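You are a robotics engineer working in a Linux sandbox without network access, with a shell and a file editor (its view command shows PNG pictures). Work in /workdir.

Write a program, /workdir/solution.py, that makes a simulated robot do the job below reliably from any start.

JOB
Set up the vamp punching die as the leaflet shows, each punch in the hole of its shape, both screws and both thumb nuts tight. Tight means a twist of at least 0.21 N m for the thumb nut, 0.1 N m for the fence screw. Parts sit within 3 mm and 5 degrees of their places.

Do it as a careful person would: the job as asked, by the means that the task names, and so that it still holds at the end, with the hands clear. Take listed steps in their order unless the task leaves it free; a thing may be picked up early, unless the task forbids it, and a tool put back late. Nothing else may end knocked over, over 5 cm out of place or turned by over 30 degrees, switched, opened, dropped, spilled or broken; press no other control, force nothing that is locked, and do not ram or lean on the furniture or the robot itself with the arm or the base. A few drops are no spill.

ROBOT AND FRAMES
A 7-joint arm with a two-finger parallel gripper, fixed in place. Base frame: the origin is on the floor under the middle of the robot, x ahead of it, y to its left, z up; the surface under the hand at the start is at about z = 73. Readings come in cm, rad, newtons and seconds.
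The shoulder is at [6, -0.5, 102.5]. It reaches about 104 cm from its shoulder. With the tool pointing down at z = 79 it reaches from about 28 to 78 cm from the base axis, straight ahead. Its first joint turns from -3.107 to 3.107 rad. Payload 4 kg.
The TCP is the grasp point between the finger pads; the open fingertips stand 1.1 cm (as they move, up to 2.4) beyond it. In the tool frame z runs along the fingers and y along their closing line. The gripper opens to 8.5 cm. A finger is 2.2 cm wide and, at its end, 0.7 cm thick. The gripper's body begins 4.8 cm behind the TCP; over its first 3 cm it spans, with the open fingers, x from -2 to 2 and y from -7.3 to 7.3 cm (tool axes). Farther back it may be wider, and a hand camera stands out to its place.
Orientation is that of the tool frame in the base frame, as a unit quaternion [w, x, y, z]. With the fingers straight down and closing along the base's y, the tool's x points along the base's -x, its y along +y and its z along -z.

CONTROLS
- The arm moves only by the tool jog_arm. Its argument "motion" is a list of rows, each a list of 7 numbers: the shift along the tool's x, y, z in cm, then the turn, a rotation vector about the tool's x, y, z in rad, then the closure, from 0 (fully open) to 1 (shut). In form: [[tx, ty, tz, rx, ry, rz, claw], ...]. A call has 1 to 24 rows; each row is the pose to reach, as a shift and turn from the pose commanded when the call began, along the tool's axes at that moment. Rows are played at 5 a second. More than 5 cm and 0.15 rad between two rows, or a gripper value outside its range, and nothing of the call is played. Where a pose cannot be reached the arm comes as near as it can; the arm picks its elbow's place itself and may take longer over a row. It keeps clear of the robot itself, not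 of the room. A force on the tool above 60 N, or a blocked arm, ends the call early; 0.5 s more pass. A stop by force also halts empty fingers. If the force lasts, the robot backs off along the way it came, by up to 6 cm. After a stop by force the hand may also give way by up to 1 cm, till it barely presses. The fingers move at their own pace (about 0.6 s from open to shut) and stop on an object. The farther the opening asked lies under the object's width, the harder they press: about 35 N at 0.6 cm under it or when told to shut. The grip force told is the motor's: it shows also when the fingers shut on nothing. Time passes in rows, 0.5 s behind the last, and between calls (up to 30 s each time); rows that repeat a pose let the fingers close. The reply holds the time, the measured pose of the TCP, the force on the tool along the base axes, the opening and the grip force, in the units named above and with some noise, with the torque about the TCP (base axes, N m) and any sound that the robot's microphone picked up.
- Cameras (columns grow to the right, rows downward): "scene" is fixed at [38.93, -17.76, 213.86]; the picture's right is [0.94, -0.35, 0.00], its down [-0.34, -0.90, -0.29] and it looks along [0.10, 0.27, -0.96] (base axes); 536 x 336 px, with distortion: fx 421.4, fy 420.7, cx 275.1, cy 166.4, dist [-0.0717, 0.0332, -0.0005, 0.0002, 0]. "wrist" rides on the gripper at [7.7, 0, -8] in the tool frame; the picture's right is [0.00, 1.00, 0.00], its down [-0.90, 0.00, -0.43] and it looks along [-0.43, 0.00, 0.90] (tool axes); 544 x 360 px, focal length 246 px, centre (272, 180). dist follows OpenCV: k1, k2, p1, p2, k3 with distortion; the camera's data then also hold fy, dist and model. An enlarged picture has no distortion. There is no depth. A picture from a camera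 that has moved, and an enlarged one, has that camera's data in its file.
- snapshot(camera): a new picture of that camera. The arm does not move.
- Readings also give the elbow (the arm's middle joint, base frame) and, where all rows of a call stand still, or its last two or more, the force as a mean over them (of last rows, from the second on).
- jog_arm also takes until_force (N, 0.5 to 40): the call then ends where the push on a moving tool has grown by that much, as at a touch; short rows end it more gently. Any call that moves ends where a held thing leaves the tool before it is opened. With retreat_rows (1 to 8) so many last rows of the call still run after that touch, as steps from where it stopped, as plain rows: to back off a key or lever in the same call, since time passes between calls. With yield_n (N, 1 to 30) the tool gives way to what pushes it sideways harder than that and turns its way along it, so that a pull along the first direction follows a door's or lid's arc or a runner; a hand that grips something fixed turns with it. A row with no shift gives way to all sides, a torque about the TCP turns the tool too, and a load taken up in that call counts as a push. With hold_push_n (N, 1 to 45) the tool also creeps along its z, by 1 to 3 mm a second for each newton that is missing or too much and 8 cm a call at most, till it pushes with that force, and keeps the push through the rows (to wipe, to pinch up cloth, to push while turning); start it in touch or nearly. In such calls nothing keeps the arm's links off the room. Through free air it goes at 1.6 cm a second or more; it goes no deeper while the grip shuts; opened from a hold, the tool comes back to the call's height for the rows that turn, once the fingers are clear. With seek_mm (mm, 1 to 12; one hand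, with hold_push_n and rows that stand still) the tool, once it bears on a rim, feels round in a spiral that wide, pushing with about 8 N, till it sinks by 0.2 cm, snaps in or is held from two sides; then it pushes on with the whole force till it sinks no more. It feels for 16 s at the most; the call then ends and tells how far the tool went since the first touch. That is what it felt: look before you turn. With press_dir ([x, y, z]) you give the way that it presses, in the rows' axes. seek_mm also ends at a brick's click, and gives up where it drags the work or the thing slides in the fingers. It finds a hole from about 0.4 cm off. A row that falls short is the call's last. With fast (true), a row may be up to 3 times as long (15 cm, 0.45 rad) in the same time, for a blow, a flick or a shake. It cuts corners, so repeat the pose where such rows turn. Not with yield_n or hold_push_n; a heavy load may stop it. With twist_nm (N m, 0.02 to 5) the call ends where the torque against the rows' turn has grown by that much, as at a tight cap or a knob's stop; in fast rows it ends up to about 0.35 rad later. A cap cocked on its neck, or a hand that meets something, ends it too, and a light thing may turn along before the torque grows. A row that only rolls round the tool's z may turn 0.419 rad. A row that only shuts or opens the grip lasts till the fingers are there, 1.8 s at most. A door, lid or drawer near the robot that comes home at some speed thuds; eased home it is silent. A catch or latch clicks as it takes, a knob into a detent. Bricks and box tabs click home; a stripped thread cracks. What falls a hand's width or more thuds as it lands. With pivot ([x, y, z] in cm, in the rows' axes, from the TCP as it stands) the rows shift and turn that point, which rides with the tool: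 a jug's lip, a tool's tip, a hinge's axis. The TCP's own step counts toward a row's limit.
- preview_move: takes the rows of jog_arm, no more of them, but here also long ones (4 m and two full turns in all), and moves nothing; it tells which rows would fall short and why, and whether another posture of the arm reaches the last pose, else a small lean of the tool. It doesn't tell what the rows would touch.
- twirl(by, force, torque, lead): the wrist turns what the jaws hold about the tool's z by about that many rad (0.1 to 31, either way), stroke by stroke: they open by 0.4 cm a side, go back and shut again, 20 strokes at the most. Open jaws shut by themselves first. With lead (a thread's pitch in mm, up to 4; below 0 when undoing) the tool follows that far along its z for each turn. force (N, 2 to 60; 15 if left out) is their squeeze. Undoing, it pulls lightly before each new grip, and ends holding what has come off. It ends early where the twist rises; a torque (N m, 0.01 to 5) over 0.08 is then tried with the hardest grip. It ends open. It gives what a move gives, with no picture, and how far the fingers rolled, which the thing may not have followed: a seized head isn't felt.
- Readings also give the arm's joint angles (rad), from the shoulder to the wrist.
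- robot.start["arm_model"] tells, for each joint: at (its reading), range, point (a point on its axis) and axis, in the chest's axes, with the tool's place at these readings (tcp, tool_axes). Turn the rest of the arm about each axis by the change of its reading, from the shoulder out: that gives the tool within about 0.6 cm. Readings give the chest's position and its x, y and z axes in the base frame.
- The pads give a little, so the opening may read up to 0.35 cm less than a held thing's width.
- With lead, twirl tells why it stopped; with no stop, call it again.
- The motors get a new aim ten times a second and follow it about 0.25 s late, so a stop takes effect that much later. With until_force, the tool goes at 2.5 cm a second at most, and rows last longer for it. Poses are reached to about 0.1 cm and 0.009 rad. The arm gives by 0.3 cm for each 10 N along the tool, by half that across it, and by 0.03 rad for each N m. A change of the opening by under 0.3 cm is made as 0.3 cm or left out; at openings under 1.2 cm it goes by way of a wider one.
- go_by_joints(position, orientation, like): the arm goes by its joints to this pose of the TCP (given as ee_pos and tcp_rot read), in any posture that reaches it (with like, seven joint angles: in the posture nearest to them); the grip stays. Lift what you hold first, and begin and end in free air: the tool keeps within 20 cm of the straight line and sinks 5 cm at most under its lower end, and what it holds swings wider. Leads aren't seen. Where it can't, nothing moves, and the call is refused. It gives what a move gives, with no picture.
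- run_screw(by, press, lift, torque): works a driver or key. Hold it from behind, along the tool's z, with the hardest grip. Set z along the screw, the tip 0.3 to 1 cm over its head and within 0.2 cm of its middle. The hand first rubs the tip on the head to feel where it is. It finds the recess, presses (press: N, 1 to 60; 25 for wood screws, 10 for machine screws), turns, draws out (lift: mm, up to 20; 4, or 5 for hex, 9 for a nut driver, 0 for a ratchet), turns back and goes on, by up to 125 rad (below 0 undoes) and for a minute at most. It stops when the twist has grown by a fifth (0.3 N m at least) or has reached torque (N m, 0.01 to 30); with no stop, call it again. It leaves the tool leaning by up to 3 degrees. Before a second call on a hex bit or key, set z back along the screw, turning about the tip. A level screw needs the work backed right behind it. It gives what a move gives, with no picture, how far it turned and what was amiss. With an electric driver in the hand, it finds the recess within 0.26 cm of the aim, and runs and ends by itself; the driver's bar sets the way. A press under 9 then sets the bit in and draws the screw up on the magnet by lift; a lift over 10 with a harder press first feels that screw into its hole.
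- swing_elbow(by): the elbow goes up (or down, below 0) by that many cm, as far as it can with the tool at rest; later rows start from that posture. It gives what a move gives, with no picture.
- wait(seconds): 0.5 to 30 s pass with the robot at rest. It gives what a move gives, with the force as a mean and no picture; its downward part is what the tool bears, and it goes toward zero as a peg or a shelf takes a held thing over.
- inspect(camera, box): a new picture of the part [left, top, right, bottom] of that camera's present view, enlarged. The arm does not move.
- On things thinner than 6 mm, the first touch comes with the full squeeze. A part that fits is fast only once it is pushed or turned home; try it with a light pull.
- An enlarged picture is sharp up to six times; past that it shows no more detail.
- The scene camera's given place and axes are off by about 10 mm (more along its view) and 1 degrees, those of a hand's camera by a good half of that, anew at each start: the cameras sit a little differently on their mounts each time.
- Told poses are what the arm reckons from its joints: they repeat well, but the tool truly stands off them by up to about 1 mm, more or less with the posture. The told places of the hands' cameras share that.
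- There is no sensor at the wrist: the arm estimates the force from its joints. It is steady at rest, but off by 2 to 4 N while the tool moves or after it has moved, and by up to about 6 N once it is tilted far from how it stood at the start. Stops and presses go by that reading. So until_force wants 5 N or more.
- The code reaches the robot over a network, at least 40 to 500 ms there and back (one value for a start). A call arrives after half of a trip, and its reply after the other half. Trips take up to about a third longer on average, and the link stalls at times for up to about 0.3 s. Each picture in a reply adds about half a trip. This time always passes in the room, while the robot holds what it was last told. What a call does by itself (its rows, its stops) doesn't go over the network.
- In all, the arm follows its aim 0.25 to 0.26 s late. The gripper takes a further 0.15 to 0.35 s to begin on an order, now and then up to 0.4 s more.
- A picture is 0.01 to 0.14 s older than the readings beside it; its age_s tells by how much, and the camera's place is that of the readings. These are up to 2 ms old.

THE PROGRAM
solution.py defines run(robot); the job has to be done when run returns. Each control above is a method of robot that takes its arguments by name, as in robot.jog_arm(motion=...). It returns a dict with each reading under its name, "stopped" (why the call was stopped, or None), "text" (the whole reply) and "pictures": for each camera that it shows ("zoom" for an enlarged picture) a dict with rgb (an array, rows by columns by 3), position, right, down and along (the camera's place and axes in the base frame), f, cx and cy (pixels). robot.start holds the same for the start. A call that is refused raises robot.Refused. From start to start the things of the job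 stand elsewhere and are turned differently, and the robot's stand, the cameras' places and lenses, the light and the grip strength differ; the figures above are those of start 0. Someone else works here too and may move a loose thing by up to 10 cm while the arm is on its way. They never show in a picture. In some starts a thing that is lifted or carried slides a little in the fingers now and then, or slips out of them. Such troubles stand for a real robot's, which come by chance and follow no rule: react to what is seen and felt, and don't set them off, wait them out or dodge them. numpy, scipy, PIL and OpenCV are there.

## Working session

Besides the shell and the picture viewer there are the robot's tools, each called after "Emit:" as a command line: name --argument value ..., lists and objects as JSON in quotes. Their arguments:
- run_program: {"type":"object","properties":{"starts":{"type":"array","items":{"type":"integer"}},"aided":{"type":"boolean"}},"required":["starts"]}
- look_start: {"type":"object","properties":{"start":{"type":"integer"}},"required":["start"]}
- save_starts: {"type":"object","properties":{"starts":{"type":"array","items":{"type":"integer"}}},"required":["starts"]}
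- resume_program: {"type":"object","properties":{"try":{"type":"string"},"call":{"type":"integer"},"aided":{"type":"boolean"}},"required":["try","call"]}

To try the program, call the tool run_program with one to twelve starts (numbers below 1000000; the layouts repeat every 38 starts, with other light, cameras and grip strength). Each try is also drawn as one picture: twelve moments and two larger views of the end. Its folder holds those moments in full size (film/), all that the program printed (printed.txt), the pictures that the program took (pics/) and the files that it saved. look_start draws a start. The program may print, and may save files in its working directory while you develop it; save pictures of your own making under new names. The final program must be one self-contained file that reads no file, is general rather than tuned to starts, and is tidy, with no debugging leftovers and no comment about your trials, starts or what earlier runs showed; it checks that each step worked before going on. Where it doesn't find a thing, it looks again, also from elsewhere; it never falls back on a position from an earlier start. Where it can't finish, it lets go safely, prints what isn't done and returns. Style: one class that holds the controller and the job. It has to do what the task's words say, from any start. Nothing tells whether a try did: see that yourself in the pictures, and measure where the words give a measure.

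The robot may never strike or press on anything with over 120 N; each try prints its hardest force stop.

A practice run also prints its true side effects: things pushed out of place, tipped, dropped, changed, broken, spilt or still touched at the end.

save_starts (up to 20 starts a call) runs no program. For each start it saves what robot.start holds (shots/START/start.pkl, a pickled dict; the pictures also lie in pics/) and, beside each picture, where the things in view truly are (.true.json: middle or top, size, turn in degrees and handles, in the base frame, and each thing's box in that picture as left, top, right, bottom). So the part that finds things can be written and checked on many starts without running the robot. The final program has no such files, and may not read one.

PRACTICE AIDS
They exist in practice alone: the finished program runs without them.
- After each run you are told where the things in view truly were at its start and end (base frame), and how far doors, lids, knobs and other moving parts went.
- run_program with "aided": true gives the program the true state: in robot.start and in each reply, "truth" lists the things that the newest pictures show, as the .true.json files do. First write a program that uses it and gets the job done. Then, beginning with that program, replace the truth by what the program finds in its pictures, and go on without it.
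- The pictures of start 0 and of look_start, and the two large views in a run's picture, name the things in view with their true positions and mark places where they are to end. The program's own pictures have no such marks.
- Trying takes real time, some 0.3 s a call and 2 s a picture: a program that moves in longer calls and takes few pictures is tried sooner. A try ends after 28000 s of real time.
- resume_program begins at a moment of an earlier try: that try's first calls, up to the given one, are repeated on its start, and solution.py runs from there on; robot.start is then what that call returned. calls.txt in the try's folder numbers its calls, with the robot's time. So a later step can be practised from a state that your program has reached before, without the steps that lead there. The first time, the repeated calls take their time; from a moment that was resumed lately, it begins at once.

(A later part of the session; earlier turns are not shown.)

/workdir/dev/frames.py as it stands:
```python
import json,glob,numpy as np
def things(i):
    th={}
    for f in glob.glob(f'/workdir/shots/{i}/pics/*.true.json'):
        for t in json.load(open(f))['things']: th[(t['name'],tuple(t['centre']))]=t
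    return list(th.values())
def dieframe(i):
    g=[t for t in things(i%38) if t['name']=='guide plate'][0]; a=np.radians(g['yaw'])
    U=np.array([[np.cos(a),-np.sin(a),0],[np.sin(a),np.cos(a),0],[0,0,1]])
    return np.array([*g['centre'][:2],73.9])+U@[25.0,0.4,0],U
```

```bash
cd /workdir; cat src/a_geom.py src/b_vision.py
```

```text
"""Sets up the vamp punching die as its leaflet shows.

Lengths are in cm, angles in rad, poses are 4x4 matrices. The die's frame has its origin on the
board under the middle of the base, x along the base, y away from the fence and z up.
"""
from functools import lru_cache
from itertools import product
from types import SimpleNamespace as Record

import cv2
import numpy as np
from numpy.linalg import inv, norm
from scipy import ndimage
from scipy.spatial.transform import Rotation

X, Y, Z = np.eye(3)
deg = np.radians


def changed(record, **fields):
    return Record(**{**vars(record), **fields})


# ---------------------------------------------------------------- poses

def pose(shift=(0, 0, 0), turn=(0, 0, 0)):
    """The pose with this position and rotation vector."""
    result = np.eye(4)
    result[:3, :3] = cv2.Rodrigues(np.array(turn, float))[0]
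    result[:3, 3] = shift
    return result


def nudged(place, shift=(0, 0, 0), turn=(0, 0, 0)):
    """The pose turned about its own origin and shifted, both along the outer axes."""
    result = pose(turn=turn) @ place
    result[:3, 3] = place[:3, 3] + shift
    return result


def carry(place, points):
    return np.asarray(points, float) @ place[:3, :3].T + place[:3, 3]


def turn_of(place):
    return Rotation.from_matrix(place[:3, :3]).as_rotvec()


def unit(vector):
    return vector / np.maximum(norm(vector, axis=-1, keepdims=True), 1e-9)


def turn_onto(a, b):
    """The shortest turn that takes direction a to direction b."""
    axis = np.cross(a, b)
    return unit(axis) * np.arctan2(norm(axis), a @ b)


def wrap(angle):
    return (angle + np.pi) % (2 * np.pi) - np.pi


def circle_of(count):
    return np.arange(count) * 2 * np.pi / count


# ---------------------------------------------------------------- shapes

def disc(diameter, x=0, y=0, corners=24):
    angles = circle_of(corners)
    return np.c_[np.cos(angles), np.sin(angles)] * diameter / 2 + (x, y)


def oblong(length, width, x=0, y=0, rounding=0):
    corners = np.array([(1, 1), (-1, 1), (-1, -1), (1, -1)]) * (length / 2 - rounding, width / 2 - rounding)
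    if rounding:
        angles = (np.arange(4)[:, None] + np.linspace(0, 1, 4)).ravel() * np.pi / 2
        corners = np.repeat(corners, 4, axis=0) + rounding * np.c_[np.cos(angles), np.sin(angles)]
    return corners + (x, y)


def diamond(side, x=0, y=0):
    return disc(side * 2 ** 0.5, x, y, corners=4)


def shape(*prisms, spacing=0.2):
    """A body of convex prisms (outline, bottom, top, holes...): its edge samples and bounding planes.

    A sample holds its point, the edge's direction and the normals of the two faces that meet there.
    """
    samples, hulls, corners = [], [], []

    def add_edge(start, end, face_a, face_b):
        count = max(1, round(norm(end - start) / spacing))
        for share in (np.arange(count) + 0.5) / count:
            samples.append([start + share * (end - start), unit(end - start), face_a, face_b])

    for outline, bottom, top, *holes in prisms:
        ring = np.c_[outline, np.zeros(len(outline))]
        following = np.roll(ring, -1, axis=0)
        sides = unit(np.cross(following - ring, Z))
        for i, side in enumerate(sides):
            add_edge(ring[i] + bottom * Z, ring[i] + top * Z, sides[i - 1], side)
        for height, face in ((bottom, -Z), (top, Z)):
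            for start, end, side in zip(ring, following, sides):
                add_edge(start + height * Z, end + height * Z, side, face)
            for hole in holes:
                for start, end in zip(hole, np.roll(hole, -1, axis=0)):
                    add_edge(np.r_[start, height], np.r_[end, height], face, face)
        hulls.append(np.r_[np.c_[sides, -(sides * ring).sum(1)], [[0, 0, 1, -top], [0, 0, -1, bottom]]])
        corners.append(np.r_[ring + bottom * Z, ring + top * Z])
    points, along, face_a, face_b = np.array(samples).transpose(1, 0, 2)
    bend = (face_a * face_b).sum(1)
    low, high = points.min(0), points.max(0)
    return Record(points=points, along=along, face_a=face_a, face_b=face_b, sharp=(bend < 0.5) | (bend > 0.9999),
                  hulls=hulls, corners=corners, middle=(low + high) / 2, radius=norm(high - low) / 2, top=high[2])


def hidden(points, eye, body):
    """Which points the body hides from the eye, all in the body's frame."""
    result = np.zeros(len(points), bool)
    for planes in body.hulls:
        start = points @ planes[:, :3].T + planes[:, 3] + 0.02
        slope = (eye - points) @ planes[:, :3].T
        crossing = -start / np.where(abs(slope) < 1e-9, 1e-9, slope)
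        enter = np.where(slope < 0, crossing, 0).max(1).clip(0)
        result |= enter < np.where(slope >= 0, crossing, 1).min(1)
    return result


def facing_edges(body, eye):
    """The numbers of the body's edge samples that the eye sees, given in the body's frame."""
    sight = eye - body.points
    a, b = (sight * body.face_a).sum(1) > 0, (sight * body.face_b).sum(1) > 0
    seen = np.flatnonzero((a ^ b) | (body.sharp & a))
    return seen[~hidden(body.points[seen], eye, body)] if len(body.hulls) > 1 else seen


# ---------------------------------------------------------------- pictures

def project(view, points):
    """The pixels of points that are given in the camera's frame."""
    return points[..., :2] / np.maximum(points[..., 2:], 0.1) * view.f + view.centre


def sample(image, pixels):
    rows = pixels.reshape(len(pixels), -1, 2).astype(np.float32)
    values = cv2.remap(image, rows, None, cv2.INTER_LINEAR, borderMode=cv2.BORDER_REPLICATE)
    return values.reshape(pixels.shape[:-1] + image.shape[2:])


def tones(view):
    """The picture on a logarithmic scale, where an edge is as strong in the shade as in the light."""
    return cv2.GaussianBlur(np.log(view.rgb + np.float32(30)), (0, 0), 0.8)


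def contour(view, body, place):
    """The body's visible edge samples: points (its frame), pixels and normals in the picture.

    The body's place and those of the view's blockers (body, place) are given in the camera's frame.
    """
    seen = facing_edges(body, inv(place)[:3, 3])
    points = carry(place, body.points[seen])
    pixels = project(view, points)
    along = project(view, points + 0.01 * body.along[seen] @ place[:3, :3].T) - pixels
    keep = (pixels > 4).all(1) & (pixels < np.array(view.rgb.shape[1::-1]) - 5).all(1)
    keep &= norm(along, axis=1) * points[:, 2] / view.f > 0.002
    sight = unit(carry(place, body.middle))
    for blocker, spot in view.blockers:
        middle = carry(spot, blocker.middle)
        if norm(middle - (middle @ sight) * sight) < blocker.radius + body.radius:
            back = inv(spot)
            keep[keep] = ~hidden(carry(back, points[keep]), back[:3, 3], blocker)
    return body.points[seen][keep], pixels[keep], unit(along[keep]) @ [[0, 1], [-1, 0]]


def nearest_edges(image, pixels, normals, reach):
    """How far along each normal the likeliest edge lies, and how clear it is (0 to 1)."""
    steps = np.arange(-np.ceil(reach) - 2, np.ceil(reach) + 3)
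    lines = pixels[:, None] + steps[:, None] * normals[:, None]
    aside = normals[:, None] @ [[0, 1], [-1, 0]]
    left, middle, right = (sample(image, lines + k * aside) for k in (-1, 0, 1))
    band = (left + middle + right) / 3
    across = norm(band[:, 2:] - band[:, :-2], axis=2)
    lengthwise = norm(right - left, axis=2)[:, 1:-1]
    clear = (across - lengthwise).clip(0)
    clear = (clear / (across + 0.12))[:, 1:-1]
    before, here, after = across[:, :-2], across[:, 1:-1], across[:, 2:]
    steps = steps[2:-2]
    clear = clear * ((here >= before) & (here > after))
    best = np.arange(len(pixels)), (clear * np.exp(-(steps / reach) ** 2)).argmax(1)
    fraction = (after - before)[best] / np.maximum(2 * (2 * here - before - after)[best], 1e-6)
    return steps[best[1]] + fraction.clip(-0.5, 0.5), clear[best]


def align(sightings, spread, reaches):
    """Finds the figures that bring bodies onto their edges in pictures.

    A sighting is (view, body, place), where place(figures) is the body's pose in the camera's frame.
    The figures are expected within spread of zero; reaches are the search ranges (cm) of the rounds.
    Returns the figures and, for each sighting, how well its visible samples lie on edges and their number.
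    """
    spread = np.array(spread, float)
    figures = np.zeros(len(spread))
    images = [tones(view) for view, *_ in sightings]
    for reach in (*reaches, 0):
        matches, support = [], []
        for image, (view, body, place) in zip(images, sightings):
            spot = place(figures)
            points, pixels, normals = contour(view, body, spot)
            if len(points) < 4:
                support.append((0, 0))
                continue
            scale = view.f / norm(carry(spot, body.middle))
            span = max(2.0, max(reach, 0.04) * scale)
            offsets, clear = nearest_edges(image, pixels, normals, span)
            support.append(((clear * np.exp(-(offsets / span) ** 2)).mean(), len(points)))
            slopes = [((project(view, carry(place(figures + step), points)) - pixels) * normals).sum(1) / 1e-3
                      for step in np.diag(spread * 1e-3)] if reach else []
            matches.append((np.transpose(slopes), offsets, clear, np.full(len(points), span)))
        if not reach or not matches:
            break
        slopes, offsets, clear, span = (np.concatenate(column) for column in zip(*matches))
        step = np.zeros(len(spread))
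        for _ in range(4):
            weights = clear / span ** 2 / (1 + (3 * (offsets - slopes @ step) / span) ** 2)
            step = np.linalg.solve(slopes.T * weights @ slopes + np.eye(len(spread)),
                                   slopes.T * weights @ offsets - figures / spread)
        figures = figures + step * spread
    return figures, np.reshape(support, (-1, 2)).T


def edge_field(image, blur):
    """Thin edges as their doubled direction times their clearness, spread over blur pixels."""
    gx, gy = (cv2.Sobel(image, cv2.CV_32F, *order, scale=0.25) for order in ((1, 0), (0, 1)))
    cos, sin, power = ((a * b).sum(2) for a, b in ((gx - gy, gx + gy), (2 * gx, gy), (np.hypot(gx, gy),) * 2))
    strength = np.sqrt(power)
    angle = np.arctan2(sin, cos) / 2
    grid = np.dstack(np.meshgrid(*map(np.arange, image.shape[1::-1])))
    step = np.dstack([np.cos(angle), np.sin(angle)])
    ridge = (strength >= sample(strength, grid + step)) & (strength > sample(strength, grid - step))
    field = np.dstack([cos, sin]) * (ridge / (power + 0.15 ** 2))[..., None]
    return cv2.GaussianBlur(field.astype(np.float32), (0, 0), blur) * blur * 2.5


def doubled(normals):
    return np.c_[normals[:, 0] ** 2 - normals[:, 1] ** 2, 2 * normals[:, 0] * normals[:, 1]]


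def grid_of(step, *reaches):
    """Shifts a step apart, up to the given reach along each axis."""
    return np.array(list(product(*[step * np.arange(-round(r / step), round(r / step) + 1) for r in reaches])))


def slide(views, body, places, shifts, blur):
    """Rates how well the body lies on edges at each of the places, moved by each of that place's shifts."""
    total, count = np.zeros(np.shape(shifts)[:2]), np.zeros((len(places), 1))
    for view in views:
        back = inv(view.eye)
        middle = carry(back @ places[0], body.middle)
        field = edge_field(tones(view), max(1, blur * view.f / norm(middle)))
        for i, place in enumerate(places):
            points, _, normals = contour(view, body, back @ place)
            if len(points):
                moved = carry(back @ place, points) + (shifts[i] @ back[:3, :3].T)[:, None]
                total[i] += (sample(field, project(view, moved)) * doubled(normals)).sum((1, 2))
                count[i] += len(points)
    return total / (count + 10)


def best_shift(views, body, place, shifts, blur):
    return shifts[slide(views, body, [place], [shifts], blur).argmax()]


def plan_view(view, image, plane, size, cell):
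    """The image as it falls on a plane, in cells from the plane's origin on."""
    onto = (inv(view.eye) @ plane)[:3, [0, 1, 3]] * (cell, cell, 1)
    lens = np.array([[view.f, 0, view.centre[0]], [0, view.f, view.centre[1]], [0, 0, 1]])
    return cv2.warpPerspective(image, lens @ onto, size, flags=cv2.INTER_LINEAR | cv2.WARP_INVERSE_MAP)


def amid(views, bodies):
    """The views, with these bodies (body, place) as blockers too."""
    return [changed(view, blockers=view.blockers + [(body, inv(view.eye) @ place) for body, place in bodies])
            for view in views]


def open_pixels(view):
    """1 where no blocker is in the picture."""
    mask = np.ones(view.rgb.shape[:2], np.float32)
    for body, place in view.blockers:
        for corners in body.corners:
            cv2.fillConvexPoly(mask, cv2.convexHull(project(view, carry(place, corners)).astype(np.int32)), 0)
    return mask


def plan_edges(views, plane, extent, cell):
    """The edges that the views agree on in a plane."""
    size = tuple(2 * int(length / cell) for length in extent)
    field, cover = np.zeros((size[1], size[0], 2), np.float32), np.zeros(size[::-1], np.float32)
    for view in views:
        image, valid = (plan_view(view, layer, plane, size, cell / 2) for layer in (tones(view), open_pixels(view)))
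        valid = cv2.erode(valid, np.ones((7, 7))) > 0.99
        field += edge_field(image, 1.6) * valid[..., None]
        cover += valid
    field = cv2.resize(field / (cover + 0.3)[..., None], None, fx=0.5, fy=0.5, interpolation=cv2.INTER_AREA)
    return Record(field=field, plane=plane @ pose((cell / 4, cell / 4, 0)), cell=cell)


def outline_matches(edges, sort):
    """The likeliest places of a flat thing whose top face lies in the plane of these edges."""
    body, height = sort.body, sort.grip[1]
    rim = (abs(body.points[:, 2] - height) < 1e-6) & (body.face_b[:, 2] > 0.5)
    points, normals = body.points[rim] / edges.cell, np.cross(body.along[rim], Z)
    half = int(norm(points[:, :2], axis=1).max()) + 2
    field = np.pad(edges.field, ((half, half), (half, half), (0, 0)))
    best, best_angle = np.zeros((2, *edges.field.shape[:2]))
    for angle in np.arange(0, np.pi * (2 if sort.turns == 1 else 1), 1.5 / half):
        turn = pose(turn=Z * angle)
        x, y = np.round(carry(turn, points)[:, :2] + half).astype(int).T
        pattern = np.zeros((2 * half + 1, 2 * half + 1, 2), np.float32)
        np.add.at(pattern, (y, x), doubled(carry(turn, normals)) / len(points))
        score = cv2.matchTemplate(field, pattern, cv2.TM_CCORR)
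        best_angle[score > best] = angle
        best = np.maximum(best, score)
    peaks = np.argwhere(best == ndimage.maximum_filter(best, 7))
    return [edges.plane @ pose((x * edges.cell, y * edges.cell, -height), Z * (best_angle[y, x] + half_turn))
            for y, x in peaks[np.argsort(-best[tuple(peaks.T)])[:6]]
            for half_turn in ((0, np.pi) if sort.turns == 1 else (0,))]


def refine(views, body, place, spread, reaches):
    """Moves the body onto its edges, by about spread (shift, turn about its middle) along the outer axes.

    Returns how well the views bear it out (its support, 0 to 1) and its place.
    """
    centred = place @ pose(body.middle)

    def moved(figures):
        return nudged(centred, figures[:3], figures[3:]) @ pose(-body.middle)

    sightings = [(view, body, lambda figures, back=inv(view.eye): back @ moved(figures)) for view in views]
    figures, (support, count) = align(sightings, np.maximum(spread, 1e-4), reaches)
    return support @ count / max(count.sum() + 10, 0.25 * len(body.points)), moved(figures)


def best_of(fits):
    return max(fits, key=lambda fit: fit[0])


def cut_out(view, point, radius):
    """The part of a view round this point, or None if the point is not in it."""
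    seen = carry(inv(view.eye), point)
    middle, size = project(view, seen), np.array(view.rgb.shape[1::-1])
    border = 0.8 * view.f / seen[2]
    if (middle < border).any() or (middle > size - border).any():
        return None
    half = radius * view.f / seen[2] + 8
    left, top = (middle - half).clip(0).astype(int)
    right, bottom = (middle + half).astype(int)
    return changed(view, rgb=view.rgb[top:bottom, left:right], centre=view.centre - (left, top))


def cut_outs(views, point, radius):
    return [part for part in (cut_out(view, point, radius) for view in views) if part]


HUES = {'red': (15, 18, 0.12, 0.45), 'bronze': (47, 14, 0.3, 0.55), 'gold': (77, 14, 0.35, 0.75),
        'green': (137, 18, 0.22, 0.5), 'blue': (215, 35, 0.04, 0.3)}


def tint(view, colour):
    """How much each pixel looks like this colour, from 0 to 1."""
    red, green, blue = cv2.split(tones(view))
    purity, hue = cv2.cartToPolar(red - green, green - blue)
    if colour in ('grey', 'black'):
        usual_purity, usual_tone = (cv2.resize(ndimage.median_filter(layer[4::8, 4::8], 13), layer.shape[::-1])
                                    for layer in (purity, green))
        neutral = (1.4 - purity / (0.7 * usual_purity + 0.03)).clip(0, 1)
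        darker = (usual_tone - green) / 0.3
        return neutral * (abs(darker) if colour == 'grey' else darker + 0.7).clip(0.25, 1)
    middle, width, weak, strong = HUES[colour]
    return np.exp(-(wrap(hue - deg(middle)) / deg(width)) ** 4) * ((purity - weak) / (strong - weak)).clip(0, 1)


def spots(views, plane, extent, heights, colour, size, cell=0.2):
    """Points above a plane where the views agree on a spot of this colour and size, the clearest first."""
    cells = tuple(int(length / cell) for length in extent)
    total, cover = np.zeros((2, len(heights), cells[1], cells[0]), np.float32)
    for view in views:
        free = cv2.erode(open_pixels(view), np.ones((5, 5)))
        layers = np.dstack([cv2.GaussianBlur(tint(view, colour) * free, (0, 0), 1.2), free])
        for i, height in enumerate(heights):
            flat = plan_view(view, layers, plane @ pose(Z * height), cells, cell)
            total[i] += flat[..., 0]
            cover[i] += flat[..., 1]
    mean = total / np.maximum(cover, 2.5)
    mean = np.array([cv2.GaussianBlur(layer, (0, 0), 0.25 * size / cell) - cv2.GaussianBlur(layer, (0, 0), size / cell)
                     for layer in mean ** 1.5])
    peaks = np.argwhere((mean == ndimage.maximum_filter(mean, (3, 5, 5))) & (mean > 0.015))
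    peaks = peaks[np.argsort(-mean[tuple(peaks.T)])]
    return carry(plane, np.c_[peaks[:, 2] * cell, peaks[:, 1] * cell, heights[peaks[:, 0]]])
```

```bash
cd /workdir; cat src/c_1parts.py src/c_search.py src/d_arm.py
```

```text
# ---------------------------------------------------------------- the die's parts

def kind(name, *prisms, count=1, turns=0, flips=False, colour=None, lying=90, sure=0.38, drop=0.0, thread=None):
    """A sort of thing, best held by its first prism. It looks the same after 1/turns of a turn (0: any turn).

    Small parts have a colour and lie at an angle (degrees) when they fall over. From a support of sure on, a match
    in the pictures is trusted. A part is let go by drop over its seat.
    """
    body = shape(*prisms, spacing=0.14 if colour else 0.3)
    outline, bottom, top = prisms[0][:3]
    return Record(name=name, body=body, bulk=body, count=count, turns=turns, flips=flips, colour=colour, drop=drop,
                  thread=thread, sure=sure, lying=deg(lying), prisms=prisms, outline=outline, grip=(bottom, top),
                  spot=body.middle if colour == 'grey' else Z * (bottom + top) / 2)


def both(outline, x, y=0):
    return [outline + (-x, y), outline + (x, y)]


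def punch(name, shank, head, count, turns, colour, drop=0.6):
    return kind(name, (head, 2.3, 3.7), (shank, 0.25, 2.3), (shank * 0.6, 0, 0.25),
                count=count, turns=turns, colour=colour, drop=drop)


POST_HOLES = both(disc(1.1), 8.4)
BASE = kind('base', (oblong(20.4, 10, rounding=0.58), 0, 1.6, *both(disc(0.58), 4.5, -3.7)),
            *[(post, 1.6, 6.6) for post in both(disc(1), 8.4, 1.5)],
            *[(thread, 6.6, 8.55) for thread in both(disc(0.8), 8.4, 1.5)],
            *[(dowel, 1.6, 2.3) for dowel in both(disc(0.5), 5.9, 1.5)], turns=1)
FENCE = kind('fence', (oblong(12.4, 1.8, rounding=0.2), 0, 1, *both(disc(0.68), 4.5)), turns=2)
PAD = kind('pad', (oblong(13.8, 4.6, rounding=0.4), 0, 1, *both(disc(0.7), 5.9)), turns=2)
GUIDE = kind('guide plate', (oblong(19.8, 5.6, rounding=0.5), 0, 1, *POST_HOLES, *both(disc(0.9), 4.6, 1.3),
                             *both(diamond(0.8), 1.5, 1.3), *both(oblong(1.3, 0.6), 3.1, -1.3), disc(1.2, 0, -1.3)),
             turns=1)
STRIKE = kind('strike plate', (oblong(19.8, 4.4, rounding=0.5), 0, 0.8, *POST_HOLES), (disc(2.6), 0.8, 2.4), turns=2)
SCREW = kind('screw', (disc(1.1), 1.77, 2.17), (disc(0.56), 0.1, 1.77), (disc(0.35), 0, 0.1),
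             count=2, colour='grey', lying=82, sure=0.29, drop=0.5, thread=Record(lead=1, length=0.57, torque=0.16))
SPRING = kind('spring', (disc(2.4), 0, 2.4, disc(1.1)), count=2, flips=True, colour='red', drop=0.1)
BUSH = kind('bush', (disc(1.9), 0, 1.4, disc(1.1)), count=2, flips=True, colour='bronze', drop=0.1)
NUT = kind('thumb nut', (disc(3), 0.5, 1.6, disc(0.8)), (disc(1.8), 0, 0.5),
           count=2, colour='black', drop=-0.2, thread=Record(lead=1.25, length=1.2, torque=0.33))
LARGE = punch('large punch', disc(1.1), disc(1.7), 1, 0, 'red')
SLOT = punch('slot punch', oblong(1.2, 0.5), oblong(1.7, 1.2), 2, 2, 'blue', drop=1)
DIAMOND = punch('diamond punch', oblong(0.7, 0.7), oblong(1.2, 1.2), 2, 4, 'green')
ROUND = punch('round punch', disc(0.8), disc(1.4), 2, 0, 'gold')
RACK = kind('rack', (oblong(18.4, 8.4, rounding=0.4), 0, 1.2, disc(0.9, -4.8, 2.5), diamond(0.8, 0, 2.5),
                     oblong(1.3, 0.6, 4.8, 2.5), oblong(1.3, 0.6, -7.2, -2.5), disc(1.2, -2.4, -2.5),
                     disc(0.9, 2.4, -2.5), diamond(0.8, 7.2, -2.5)), turns=1)
BLOCK = kind('screw block', (oblong(8, 2.65, rounding=0.3), 0, 1.2, *both(disc(0.6), 2.2)), turns=2)
DRIVER = kind('screwdriver', (oblong(11.5, 3.2, -5, rounding=1.2), 0.6, 1.2), (oblong(10, 0.6, 5.75), 0.6, 1.2),
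              turns=1, sure=0.25)
DRIVER.bulk = shape((oblong(12, 3.6, -5), 0, 3.3), (oblong(10.5, 1, 5.75), 0, 2), spacing=99)
BOARD = shape((oblong(88.8, 38.8, 0, -4), -0.9, 0), (oblong(88.8, 1.5, 0, 14.65), 0, 1.2), spacing=1)
FLOOR = shape((oblong(130, 9, 0, -29.7), -1, -0.9), spacing=99)
LEAFLET = shape(*[(oblong(52, 20, 1.5, 27 + 1.5 * step), 0, 5 + 4 * step) for step in range(7)], spacing=99)
FLAT_SORTS = GUIDE, RACK, STRIKE, PAD, FENCE, BLOCK, DRIVER
SMALL_SORTS = SPRING, LARGE, SLOT, DIAMOND, ROUND, BUSH, NUT, SCREW


def pair(sort, x, y, z, angle=0):
    return [(sort, pose((side * x, y, z), Z * angle)) for side in (-1, 1)]


LEAFLET_STEPS = [
    (FENCE, pose((0, -3.7, 1.6))), *pair(SCREW, 4.5, -3.7, 1.43), (PAD, pose((0, 1.5, 1.6))),
    *pair(SPRING, 8.4, 1.5, 1.6), (GUIDE, pose((0, 1.5, 4))), *pair(DIAMOND, 1.5, 2.8, 2.7, np.pi / 4),
    *pair(SLOT, 3.1, 0.2, 2.7), (LARGE, pose((0, 0.2, 2.7))), *pair(ROUND, 4.6, 2.8, 2.7),
    *pair(BUSH, 8.4, 1.5, 5), (STRIKE, pose((0, 1.5, 6.4))), *pair(NUT, 8.4, 1.5, 8.3)]


# ---------------------------------------------------------------- heights

CELL = 0.1


def relief(middle, bodies, under=None):
    """A map of how high the bodies (body, place) stand over each cell round the middle, added to another map."""
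    corner = under.corner if under else middle[:2] - 55
    heights = under.heights.copy() if under else np.full((1100, 1100), middle[2] - 0.9, np.float32)
    for body, place in bodies:
        for corners, planes in zip(body.corners, body.hulls):
            cells = (carry(place, corners)[:, :2] - corner) / CELL
            window = tuple(slice(*np.clip((low, high + 2), 0, len(heights)).astype(int))
                           for low, high in zip(cells.min(0), cells.max(0)))
            x, y = (axis * CELL + start for axis, start in zip(np.ogrid[window], corner))
            top, bottom = np.inf, -np.inf
            for a, b, c, d in planes @ inv(place):
                level = -(a * x + b * y + d) / (c if abs(c) > 1e-4 else 1e-4)
                top, bottom = (np.minimum(top, level), bottom) if c >= -1e-4 else (top, np.maximum(bottom, level))
            heights[window] = np.maximum(heights[window], np.where(top >= bottom, top, 0))
    return Record(corner=corner, heights=heights)


def widened(ground, margin):
    """The map with everything on it grown sideways by the margin, or shrunk if that is below zero."""
    size = 2 * round(abs(margin) / CELL) + 1
    grow = cv2.dilate if margin > 0 else cv2.erode
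    return Record(corner=ground.corner,
                  heights=grow(ground.heights, cv2.getStructuringElement(cv2.MORPH_ELLIPSE, (size, size))))


def height_at(ground, points):
    cells = ((points[..., :2] - ground.corner) / CELL + 0.5).astype(int).clip(0, len(ground.heights) - 1)
    return ground.heights[cells[..., 0], cells[..., 1]]


def sunk(ground, points):
    """How far the deepest of the points lies under the map's surface."""
    return (height_at(ground, points) - points[..., 2]).max(-1)


# ---------------------------------------------------------------- recognising parts

def attitudes(sort, tilts):
    """Ways that a part may be turned, with its axis at these angles from upright."""
    result = []
    for tilt in tilts:
        steps = 32 if np.sin(tilt) < 0.1 else 4 if np.sin(tilt) > 0.98 else 16
        spins = circle_of(steps)[:steps // sort.turns] if sort.turns else [0]
        result += [pose(turn=Z * heading) @ pose(turn=Y * tilt) @ pose(turn=Z * spin)
                   for heading in circle_of(max(1, round(24 * np.sin(tilt)))) for spin in spins]
    return result


def recognise(views, sort, spot, ground):
    """The support and the pose of a small part that rests on the ground near the spot."""
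    views = cut_outs(views, spot, 5)
    tilts = [0, 82, 90, 180]
    if np.ptp(height_at(ground, spot + grid_of(0.5, 2.5, 2.5, 0))) > 0.3:
        tilts += [20, 40, 60, 110]
    places = [pose(spot) @ turn @ pose(-sort.spot) for turn in attitudes(sort, deg(tilts))]
    shifts = np.tile(grid_of(0.16, 0.8, 0.8, 0), (len(places), 1, 1))
    for place, shift in zip(places, shifts):
        shift[:, 2] = sunk(ground, carry(place, sort.body.points[::3]) + shift[:, None])
    scores = slide(views, sort.body, places, shifts, 0.11)
    fits = []
    for i in np.argsort(-scores.max(1))[:5]:
        support, place = refine(views, sort.body, nudged(places[i], shifts[i, scores[i].argmax()]),
                                (0.3, 0.3, 0.1, 0.15, 0.15, 0.2), (0.25, 0.18, 0.12, 0.08))
        afloat = abs(sunk(ground, carry(place, sort.body.points)))
        fits.append((support * min(1, 0.2 + 0.4 * len(views)) - 0.2 * max(0, afloat - 0.25), place))
    return best_of(fits)


def find_small(views, sort, count, area, extent, ground):
    """Likely (support, pose) of small parts of a sort over an area; it goes on till count of them are sure."""
    found = []
    width = np.ptp(sort.outline[:, 0])
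    for spot in spots(views, area, extent, np.arange(-0.3, 7, 0.7), sort.colour, width)[:count + 9]:
        sure = [carry(place, sort.spot) for support, place in found if support > sort.sure]
        if len(sure) >= count + (sort is SCREW):
            break
        if all(norm(other[:2] - spot[:2]) > width / 2 for other in sure):
            found = distinct(sort, found + [recognise(views, sort, spot, ground)])
    return found


def distinct(sort, fits):
    """The fits, best first, less those that are at the place of a better one."""
    kept = []
    for support, place in sorted(fits, key=lambda fit: -fit[0]):
        if all(norm(carry(place, sort.body.middle) - carry(other, sort.body.middle)) > 1 for _, other in kept):
            kept.append((support, place))
    return kept


def find_flat(views, edges, sort):
    """The support and the pose of a flat thing that lies on the board."""
    fits = []
    for place in outline_matches(edges, sort):
        seeing = [view for view in views if len(contour(view, sort.body, inv(view.eye) @ place)[0]) > 20]
        fits.append(refine(seeing, sort.body, place, (0.5, 0.5, 0.3, 0, 0, 0.05), (0.4, 0.3, 0.15)))
    return best_of(fits)


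def settled(sort, place, ground):
    """The pose put quite upright, and down on the ground, if it is about so."""
    upward = place[:3, 2] * np.sign(place[2, 2])
    if upward[2] > np.cos(deg(9 if sort.colour else 2)):
        centred = place @ pose(sort.body.middle)
        place = nudged(centred, turn=turn_onto(upward, Z)) @ pose(-sort.body.middle)
    depth = sunk(ground, carry(place, sort.body.points))
    return nudged(place, Z * depth) if abs(depth) < 0.2 else place


# ---------------------------------------------------------------- the arm and its hand

SHOULDER, UPPER_ARM, FOREARM, WRIST_TO_TCP = np.array([6, 0, 102.5]), 42.08, 31.44, 30.95
FULL_OPENING = 8.5
PAD_FRAME = np.eye(4)[:, [2, 0, 1, 3]]


def hand(yaw, pitch=0):
    """The hand pointing down with its camera toward yaw, then pitched toward the camera's side."""
    return pose(turn=Z * (yaw + np.pi)) @ pose(turn=Y * (np.pi + pitch))


def tool_at(joints):
    """The tool's pose for joint angles that keep the elbow in the arm's upright plane."""
    q1, q2, _, q4, q5, q6, q7 = joints
    return (pose(SHOULDER, Z * q1) @ pose(turn=Y * q2) @ pose(Z * UPPER_ARM, Y * q4) @ pose(Z * FOREARM, -Z * q5)
            @ pose(turn=Y * q6) @ pose(Z * WRIST_TO_TCP, Z * (np.pi - q7)))


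def postures(tool):
    """The inverses of tool_at, with the wrist bent either way; beyond the arm's reach, the stretched arm's."""
    x, y, z = tool[:3, 3] - WRIST_TO_TCP * tool[:3, 2] - SHOULDER
    bend = (x * x + y * y + z * z - UPPER_ARM ** 2 - FOREARM ** 2) / (2 * UPPER_ARM * FOREARM)
    q1, q4 = np.arctan2(y, x), np.arccos(min(0.98, max(-0.8, bend)))
    q2 = np.arctan2(np.hypot(x, y), z) - np.arctan2(FOREARM * np.sin(q4), UPPER_ARM + FOREARM * np.cos(q4))
    wrist = (pose(turn=Z * q1) @ pose(turn=Y * (q2 + q4))).T @ tool
    return [np.array([q1, q2, 0, q4, -np.arctan2(way * wrist[1, 2], way * wrist[0, 2]), way * np.arccos(min(1, wrist[2, 2])),
                      np.arctan2(way * wrist[2, 1], way * wrist[2, 0])]) for way in (1, -1)]


def awkwardness(joints):
    _, q2, _, q4, q5, q6, q7 = joints
    roll = max(abs(q7), abs(q7 + q5) * (abs(q6) < 0.4))
    spare = np.array([q2 + 0.35, q4 - 0.25, 2.48 - q4, 2.0 - abs(q5), abs(q6) - 0.2, 1.95 - abs(q6), 2.75 - roll])
    return 100 * (spare.min() < 0) + (0.3 - spare).clip(0).sum() + 0.03 * abs(q7) + 0.3 * (q6 < 0)


def joints_for(tool):
    return min(postures(tool), key=awkwardness)


def strain(tool):
    """How awkward the pose is for the arm: 0 when easy, infinite when out of range."""
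    least = min(map(awkwardness, postures(tool)))
    return least if least < 100 else np.inf


def raised(tool, rise):
    """The pose that much higher, or as near to that as the arm gets."""
    if rise <= 0:
        return tool
    joints = joints_for(nudged(tool, Z * rise))
    joints[5] = np.clip(joints[5], -1.97, 1.97)
    return tool_at(joints)


def bearing(point):
    return np.arctan2(point[1] - SHOULDER[1], point[0] - SHOULDER[0])


def tip_reach(opening):
    """How far the fingertips stand beyond the TCP."""
    return np.sqrt(5.9 ** 2 - (opening / 2 - 0.49) ** 2) - 3.4


def pads(opening):
    """The two finger pads with their rubber faces, in PAD_FRAME."""
    middle = tip_reach(opening) - 1.875
    rounded, square = oblong(3.75, 2.2, middle, rounding=0.48), oblong(3.75, 2.2, middle)
    outline = np.r_[rounded[:4], square[1:3], rounded[12:]]
    return shape(*[(outline, *sorted(side * (opening / 2 + np.array(layer))))
                   for side in (-1, 1) for layer in ((0, 0.15), (0.15, 0.66))], spacing=0.13)


def fingers(opening):
    """What the hand hides from its own camera, in the tool's frame."""
    tip = tip_reach(opening)
    return shape(*[(finger, tip - 6, tip + 0.03) for finger in
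                   (oblong(2.26, 1.5, 0, side * (opening / 2 + 0.72)) for side in (-1, 1))],
                 *[(oblong(3, 5, 0, side * (opening / 2 + 2.8)), -9, tip - 3.3) for side in (-1, 1)], spacing=9)


def between(start, end, share):
    return nudged(start, share * (end[:3, 3] - start[:3, 3]), share * turn_of(end @ inv(start)))


def line(start, end, step=4.5):
    """Poses along the straight way, at most step apart."""
    count = int(max(norm(end[:3, 3] - start[:3, 3]) / step, norm(turn_of(end @ inv(start))) / 0.13)) + 1
    return [between(start, end, (i + 1) / count) for i in range(count)]


def swing(start, end, joints, step=4.5):
    """Poses along the way on which all joints turn evenly, from about the given angles on."""
    first = joints + min((wrap(posture - joints) for posture in postures(start)), key=norm)
    last = joints_for(end)
    count = 4
    while True:
        poses = [tool_at(first + (last - first) * i / count) for i in range(count + 1)]
        longest = max(max(norm(b[:3, 3] - a[:3, 3]) / step, norm(turn_of(b @ inv(a))) / 0.14) for a, b in zip(poses, poses[1:]))
        if longest <= 1:
            return line(start, poses[1], step + 0.1) + poses[2:-1] + line(poses[-2], end, step + 0.1)
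        count = int(count * longest) + 1
```

```bash
cd /workdir; cat src/d_plan.py; cat dev/hooks.py dev/run_main.py dev/vlib.py src/build.sh
```

```text
# ---------------------------------------------------------------- choosing grips

def box_skin(x, y, z, step):
    points = np.array(list(product(*[np.linspace(*span, int(np.ptp(span) / step + 1.99)) for span in (x, y, z)])))
    return points[((points == points.min(0)) | (points == points.max(0))).any(1)]


@lru_cache
def hand_points(width, opening):
    """Points of the fingers, and of the rest of the hand, while it closes from the opening to the width."""
    tip, inner, outer = tip_reach(width), width / 2, opening / 2
    finger = np.r_[box_skin((-1.1, 1.1), (inner, outer + 0.7), (tip - 0.55, tip), 0.37),
                   box_skin((-1.1, 1.1), (inner, outer + 1.3), (tip - 2, tip - 0.55), 0.37),
                   box_skin((-1.1, 1.1), (inner, outer + 1.3), (tip - 3.5, tip - 2.4), 0.6)]
    rest = np.r_[box_skin((-1.4, 1.4), (inner + 0.5, outer + 3.4), (tip - 5, tip - 3.5), 1.1),
                 box_skin((-2, 2), (inner + 1, min(outer + 4.3, 7.3)), (tip - 6.5, tip - 5), 1.4),
                 box_skin((-2, 2), (0, 6.3 + opening / 8.5), (-8, -4.8), 1.5), box_skin((6.5, 9.7), (0, 1.4), (-11.4, -8.3), 1.6),
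                 box_skin((4, 7.4), (0, 4.8), (-16.5, -13.5), 1.7), box_skin((-5.5, -3.1), (0, 2), (-12, -8), 2),
                 [(x, y, z) for x, y in disc(9.2, corners=12)[:7] for z in np.arange(-9.5, -36, -2.5)]]
    return [np.r_[half, half * (1, -1, 1)] for half in (finger, rest)]


def holds(sort):
    """Ways to pinch a part: a frame with y along the closing line, the width, the length of touch along z, a cost."""
    result = []
    for number, (outline, bottom, top, *_) in enumerate(sort.prisms[:2 if sort.body.top > 2 and sort.colour else 1]):
        asides = [0, 2, -2, 4, -4] if not sort.colour else [0, 0.3, -0.3] if sort.turns and not number else [0]
        for angle, aside in product(circle_of(4)[:4 // (sort.turns or 4)], asides):
            frame = pose(turn=Z * angle) @ pose((aside, 0, (bottom + top) / 2))
            result.append((frame, np.ptp(outline @ frame[:2, 1]), top - bottom, number + 0.4 * abs(aside)))
    if sort.colour:
        result.append((pose(sort.body.middle, X * sort.lying), sort.body.top, 0.5, 1.2))
    return [hold for hold in result if hold[1] < 7]


def grips(sort, gap):
    """The hand's attitudes in a part's frame, each with the offsets that put the pads on the part and their costs."""
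    result = []
    offsets = grid_of(0.125, 1.25, 0, 1.25)

    def within_pads(points):
        points = points + offsets[:, None] - 0.75 * Z
        return np.minimum(1.1 - abs(points[..., 0]), -points[..., 2])

    for frame, width, length, cost in holds(sort):
        points = carry(inv(frame), sort.body.points)
        wider = points[abs(points[:, 1]) > width / 2 + 0.12]
        for tilt in circle_of(48) if sort.colour else deg([0, 7.5, -7.5, 15, -15]):
            turn = pose(turn=Y * (np.pi + tilt))
            touch = within_pads(np.outer(np.linspace(-0.45, 0.45, 10) * length, turn[2, :3]))
            firm = (touch / 0.35).clip(0, 1).mean(1) * length / min(length, 1.2)
            costs = cost + 2 * (1 - firm).clip(0) + 0.25 * abs(offsets[:, 0]) + 0.1 * abs(offsets[:, 2] + 0.4)
            costs[(firm < 0.4) | (within_pads(wider @ turn[:3, :3]) > -0.15).any(1)] = np.inf
            result += priced(Record(pose=frame @ turn @ pose(-Z * (tip_reach(width) - 0.75)), offsets=-offsets,
                                    width=width, opening=np.ptp(points[:, 1]) + 2 * gap), costs)
    return result


def priced(grip, costs):
    """A list with the grip at these costs, less the offsets that are ruled out; empty if all are."""
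    keep = np.isfinite(costs)
    return [changed(grip, offsets=grip.offsets[keep], costs=costs[keep])] * bool(keep.any())


def axial(options):
    """The grips that hold a part from above and on its axis."""
    return [kept for grip in options if grip.pose[2, 2] < -0.9999
            for kept in priced(grip, np.where(grip.offsets[:, 0] == 0, grip.costs, np.inf))]


def cheapest(options):
    """The best of the grips, with its best offset alone; None if there are none."""
    if not options:
        return None
    grip = min(options, key=lambda option: option.costs.min())
    best = grip.costs.argmin()
    return changed(grip, pose=grip.pose @ pose(grip.offsets[best]), offsets=np.zeros((1, 3)), costs=grip.costs[[best]])


def alike(sort, place):
    """The poses in which the part is just where it is at this place."""
    level = 0 if sort.turns else np.arctan2(place[2, 1], place[2, 0]) * (abs(place[2, 2]) < 0.9999)
    spins = [place @ pose(turn=Z * (level + angle)) for angle in circle_of(sort.turns or 16)]
    return spins + [spin @ pose(Z * sort.body.top, Y * np.pi) for spin in spins if sort.flips]


def likeness(sort, place, wanted):
    """How far (cm, rad) the part at this place is from the wanted one."""
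    gap = norm(carry(place, sort.body.middle) - carry(wanted, sort.body.middle))
    angle = min(norm(turn_of(inv(wanted) @ same)) if sort.turns else np.arccos(min(1, same[:3, 2] @ wanted[:3, 2]))
                for same in alike(sort, place))
    return gap, angle


def surroundings(ground):
    """The map of heights with the margins that the fingers need and like, and those for the hand."""
    return Record(ground=ground, tight=widened(ground, 0.1), roomy=widened(ground, 0.4), wide=widened(ground, 0.7),
                  near=widened(widened(ground, 1.3), 1.3))


def hand_costs(tool, grip, room, slack=0.0):
    """What it costs to bring the hand down to each of the grip's offsets from this pose; infinite where it can't."""
    tilt, roll = np.arccos(min(1, -tool[2, 2] * 0.999999)), abs(tool[2, 1])
    cost = 0.5 * tilt ** 2 + 6 * roll ** 2 if tilt < deg(64) and roll < 0.4 else np.inf
    if cost < np.inf:
        middle = tool @ pose(grip.offsets.mean(0))
        cost += strain(middle) + 0.5 * strain(nudged(middle, Z * 7))
    if cost == np.inf:
        return np.full(len(grip.offsets), np.inf)
    shifts = (grip.offsets @ tool[:3, :3].T)[:, None]

    def depth(layer, points):
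        points = carry(tool, points)
        points = points[height_at(room.near, points + shifts.mean(0)) > points[:, 2] + shifts[..., 2].min() - 1]
        return sunk(layer, points + shifts) if len(points) else np.full(len(shifts), -1)

    fingertips, rest = hand_points(grip.width, grip.opening)
    blocked = (depth(room.tight, fingertips) > slack - 0.07) | (depth(room.wide, rest) > slack - 0.4)
    return np.where(blocked, np.inf, cost + 2 * (depth(room.roomy, fingertips) + 0.22).clip(0, 0.5))


def narrowed(options, sort, place, room):
    """The grips with which the part can be taken from this place or put there, with the cost of that added."""
    poses = alike(sort, place)
    return [kept for grip in options for kept in
            priced(grip, grip.costs + np.min([hand_costs(same @ grip.pose, grip, room) for same in poses], axis=0))]


def tool_for(grip, sort, place, room, slack=0.01):
    """The best pose of the tool while this one grip has the part at the place; None if there is none."""
    cost, tool = min(((hand_costs(same @ grip.pose, grip, room, slack)[0], same @ grip.pose)
                      for same in alike(sort, place)), key=lambda option: option[0])
    return tool if cost < np.inf else None


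def free_spots(ground, level):
    """Points on the bare board with room round them, in easy reach; the best first."""
    bare = (abs(ground.heights[::5, ::5] - level) < 0.05).astype(np.uint8)
    room = cv2.distanceTransform(bare, cv2.DIST_L2, 5).ravel() * 5 * CELL
    points = np.indices(bare.shape).reshape(2, -1).T * 5 * CELL + ground.corner
    merit = np.where(room > 2.5, room.clip(0, 7) - 0.15 * abs(norm(points - SHOULDER[:2], axis=1) - 56), -np.inf)
    result = []
    while len(result) < 6 and merit.max() > -np.inf:
        result.append(np.r_[points[merit.argmax()], level])
        merit[norm(points - result[-1][:2], axis=1) < 6] = -np.inf
    return result


def resting_places(sort, ground, level):
    """Poses in which a part can be put down on a free spot, each with a cost."""
    ways = []
    if sort.colour:
        ways += [(heading, sort.lying, 0.3 * sort.flips) for heading in (0, 180, -25, -155, 25, 155, 90, -90)]
    if sort is not SCREW and sort is not SLOT:
        ways += [(heading, 0, 1.5 * (sort.body.top > 3)) for heading in (0, 90, 45, -45)[:4 if sort.turns else 1]]
    result = []
    for (rank, spot), (heading, tilt, cost) in product(enumerate(free_spots(ground, level)), ways):
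        place = pose(spot, Z * (bearing(spot) + deg(heading))) @ pose(turn=X * tilt) @ pose(-sort.body.middle)
        points = carry(place, sort.body.points)
        if height_at(ground, points).max() < level + 0.05:
            result.append((cost + 0.08 * rank, nudged(place, Z * (level - points[:, 2].min()))))
    return result


def choose_grip(sort, place, seat, room, level, gap):
    """A grip on the part, and where to take it with that: to its seat, or to a spot that allows a better grip."""
    options = grips(sort, gap)
    picks = narrowed(options, sort, place, room)
    puts = narrowed(axial(options) if sort is NUT else options, sort, seat, room)
    direct = cheapest(narrowed(axial(picks) if sort is NUT else picks, sort, seat, room))
    plans = [(direct.costs[0], direct, seat)] if direct else []
    if picks and (not direct or direct.costs[0] > 2.5):
        stops = []
        for cost, stop in resting_places(sort, room.wide, level):
            onward = cheapest(narrowed(puts, sort, stop, room))
            stops.append((cost + 0.01 * norm((stop - place)[:3, 3]) + (onward.costs[0] if onward else 20), stop))
        for cost, stop in sorted(stops, key=lambda option: option[0]):
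            first = cheapest(narrowed(picks, sort, stop, room))
            if first and (cost < 20 or likeness(sort, place, stop)[1] > 0.5):
                plans.append((cost + first.costs[0], first, stop))
            if len(plans) > 5:
                break
    return min(plans, key=lambda plan: plan[0], default=(0, None, None))[1:]


# ======== development hooks
import pickle, time
np.set_printoptions(precision=3, suppress=True, linewidth=200)
class Spy:
    def __init__(s, robot): s.r = robot; s.calls = 0; s.time = robot.start['time_s']; s.f = open('calls.log', 'w'); s.truth = robot.start.get('truth')
    def __getattr__(s, name):
        a = getattr(s.r, name)
        if name in ('start', 'Refused'): return a
        def call(**kw):
            s.calls += 1
            try: r = a(**kw)
            except s.r.Refused as e: print(s.calls, name, kw, 'REFUSED', e, file=s.f, flush=True); raise
            s.time = r.get('time_s', s.time)
            if name != 'inspect': print(s.calls, name, len(kw.get('motion', [])), {k: v for k, v in kw.items() if k != 'motion'}, r['text'].replace('\n', ' | ')[:900], file=s.f, flush=True)
            return r
        return call
class Dev(DieSetter):
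    def __init__(s, robot):
        s.log = open('log.txt', 'w'); s.shots = []; s.t0 = time.time()
        if 'wrist' not in robot.start.get('pictures', {}): robot.start['pictures'] = robot.snapshot(camera='wrist')['pictures']
        super().__init__(Spy(robot))
    def note(s, *a): print('[%d t%.0f r%.0f c%.0f]' % (s.robot.calls, s.robot.time, time.time() - s.t0, time.process_time()), *a, file=s.log, flush=True)
    def photo(s, *a, **k):
        v = super().photo(*a, **k); v.n = len(s.shots); s.shots.append(0); print('   v%d' % v.n, file=s.log, end='')
        pickle.dump(vars(v), open('v%03d.pkl' % v.n, 'wb')); return v
    def where(s, place):
        D = inv(s.frame) @ place
        return '[%.2f %.2f %.2f t%.0f h%.1f]' % (*D[:3, 3], np.degrees(np.arccos(np.clip(abs(D[2, 2]), -1, 1))), np.degrees(np.arctan2(D[1, 0], D[0, 0])))
    def save(s, name):
        st = {k: getattr(s, k) for k in ('frame', 'correction', 'told_mount', 'goal', 'claw', 'surveys')}
        st['things'] = [{**vars(t), 'sort': t.sort.name} for t in s.things]; st['lens'] = s.lens
        pickle.dump(st, open('state_%s.pkl' % name, 'wb')); s.note('STATE', name, 'call', s.robot.calls)
    def load(s, path):
        st = pickle.load(open(path, 'rb')); kinds = {k.name: k for k in FLAT_SORTS + SMALL_SORTS + (BASE,)}
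        st['things'] = [Record(**{**t, 'sort': kinds[t['sort']]}) for t in st['things']]; vars(s).update(st); s.chart()
import traceback
class Run(Dev):
    twirls = (NUT,)
    def install(s, sort, seat):
        r = super().install(sort, seat); s.save(str(sum(t.seated for t in s.things) - 1)); return r
    def find_things(s, views):
        super().find_things(views); s.note([t.sort.name[:5] + '?' * (not t.trusted) + s.where(t.place) for t in s.things if t.sort is SCREW or not t.trusted]); s.save('s%d' % s.surveys)
    def tighten(s, thing):
        if any(thing.sort is k for k in s.twirls): super().tighten(thing)
def run(robot):
    s = Run(robot)
    try: s.work()
    except Exception: s.note(traceback.format_exc()); print('stopped early')
import sys,pickle,time,glob
sys.path.insert(0,'/workdir/dev')
from frames import dieframe,things
from mont import mont
import numpy as np
np.set_printoptions(precision=3,suppress=True,linewidth=170)
def draw(view,items,scale=1,crop=None):
    im=cv2.resize(np.ascontiguousarray(view.rgb[:,:,::-1]),None,fx=scale,fy=scale,interpolation=cv2.INTER_CUBIC)
    for body,place,bl,*c in items:
        _,px,n=contour(changed(view,blockers=bl),body,place)
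        for p in px: cv2.circle(im,tuple(int(x) for x in np.round(((p+0.5)*scale-0.5)*16)),12,c[0] if c else (255,0,255),-1,cv2.LINE_AA,4)
    return im
def fit_dims(make,sight,x0,spread,reaches,verbose=False):
    """sight: list of (view, key, place(x), blockers); make(x,key)->shape. joint GN over x (dims and poses)."""
    x=np.array(x0,float); spread=np.array(spread,float); ims=[tones(s[0]) for s in sight]
    for reach in reaches:
        rows=[]; sup=[]; cache={}
        def mk(k,key):
            if (k,key) not in cache:
                y=x.copy()
                if k>=0: y[k]+=1e-5
                cache[k,key]=make(y,key)
            return cache[k,key]
        for im,(v,key,place,bl,idx) in zip(ims,sight):
            b=mk(-1,key); T=place(x); pts,px,n=contour(changed(v,blockers=bl),b,T)
            if len(pts)<4: sup.append(0); continue
            look={tuple(p):i for i,p in enumerate(b.points)}; ii=np.array([look[tuple(p)] for p in pts])
            span=max(2,reach*v.f/norm(carry(T,b.middle))); off,cl=nearest_edges(im,px,n,span)
            J=np.zeros((len(pts),len(x)))
            for k in idx:
                y=x.copy(); y[k]+=1e-5; bb=mk(k,key) if k<make.n else b
                if len(bb.points)!=len(b.points): bb=b
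                J[:,k]=((project(v,carry(place(y),bb.points[ii]))-px)*n).sum(1)/1e-5*spread[k]
            rows.append((J,off,cl,np.full(len(pts),span))); sup.append((cl*np.exp(-(off/span)**2)).mean())
        J,off,cl,span=(np.concatenate(c) for c in zip(*rows)); st=np.zeros(len(x))
        for _ in range(4):
            w=cl/span**2/(1+(3*(off-J@st)/span)**2)
            st=np.linalg.solve(J.T*w@J+np.eye(len(x)),J.T*w@off-(x-x0)/spread)
        x=x+st*spread
    return x,np.array(sup)
def loadv(run,n):
    return Record(**pickle.load(open(f'/workdir/runs/{run}/v{n:03d}.pkl','rb')))
def show(run,ns,out='/workdir/m0.png',cols=3,size=None):
    ims=[]
    for n in ns:
        im=np.ascontiguousarray(loadv(run,n).rgb[:,:,::-1]); cv2.putText(im,str(n),(5,20),0,0.7,(255,0,255),2); ims.append(im)
    mont(ims,cols,out,size)
STARTS=(0,2,4,9,10,11,13,14,16,19)
def loads(st,r='019'):
    run=f'{r}_start{st}'; S=pickle.load(open(f'/workdir/runs/{run}/survey.pkl','rb')); return S,[loadv(run,n) for n in S['views']]
def ortho(V,frame,corner,extent,z,cell,grid=5):
    size=tuple(int(e/cell) for e in extent); acc=np.zeros((size[1],size[0],3),np.float32); cov=np.zeros(size[::-1],np.float32)
    for v in V:
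        pl=frame@pose((*corner,z)); m=plan_view(v,open_pixels(v),pl,size,cell); acc+=plan_view(v,v.rgb.astype(np.float32),pl,size,cell)*m[...,None]; cov+=m
    im=np.ascontiguousarray((acc/np.maximum(cov,1e-3)[...,None]).astype(np.uint8)[::-1,:,::-1])
    if grid:
        for u in np.arange(np.ceil(corner[0]/grid)*grid,corner[0]+extent[0],grid):
            for w in np.arange(np.ceil(corner[1]/grid)*grid,corner[1]+extent[1],grid):
                p=(int(round((u-corner[0])/cell)),size[1]-1-int(round((w-corner[1])/cell))); cv2.drawMarker(im,p,(255,0,255),cv2.MARKER_CROSS,7)
    return im
def strip(V,k,T,r=2.6,n=3,size=200,over=True):
    ims=[]
    for v in cut_outs(V,carry(T,k.body.middle),r)[:n]:
        sc=size/max(v.rgb.shape[:2]); im=draw(v,[(k.body,inv(v.eye)@T,v.blockers)] if over else [],sc)
        c=np.zeros((size,size,3),np.uint8); c[:im.shape[0],:im.shape[1]]=im[:size,:size]; ims.append(c)
    return ims+[np.zeros((size,size,3),np.uint8)]*(n-len(ims))
def offline(S,quiet=False):
    s=DieSetter.__new__(DieSetter); s.frame=S['frame']; s.correction=S['correction']; s.told_mount=S['told_mount']
    s.things=[Record(sort=BASE,place=s.frame,seated=True,trusted=True)]; s.notes=[]; s.note=(lambda *a: s.notes.append(a)) if quiet else (lambda *a: print(*a)); return s
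def describe(s,t):
    D=inv(s.frame)@t.place; return '%s%s[%.1f,%.1f,%.2f t%.0f]'%(t.sort.name[:5],'?'*(not t.trusted),*D[:3,3],np.degrees(np.arccos(np.clip(D[2,2],-1,1))))
#!/bin/sh
# usage: build.sh [dev run file]
cd /workdir
if [ -n "$1" ]; then cat src/[a-y]_*.py dev/hooks.py $1 > solution.py; else cat src/[a-z]_*.py | grep -v '^ *self\.note(' > solution.py; fi
```

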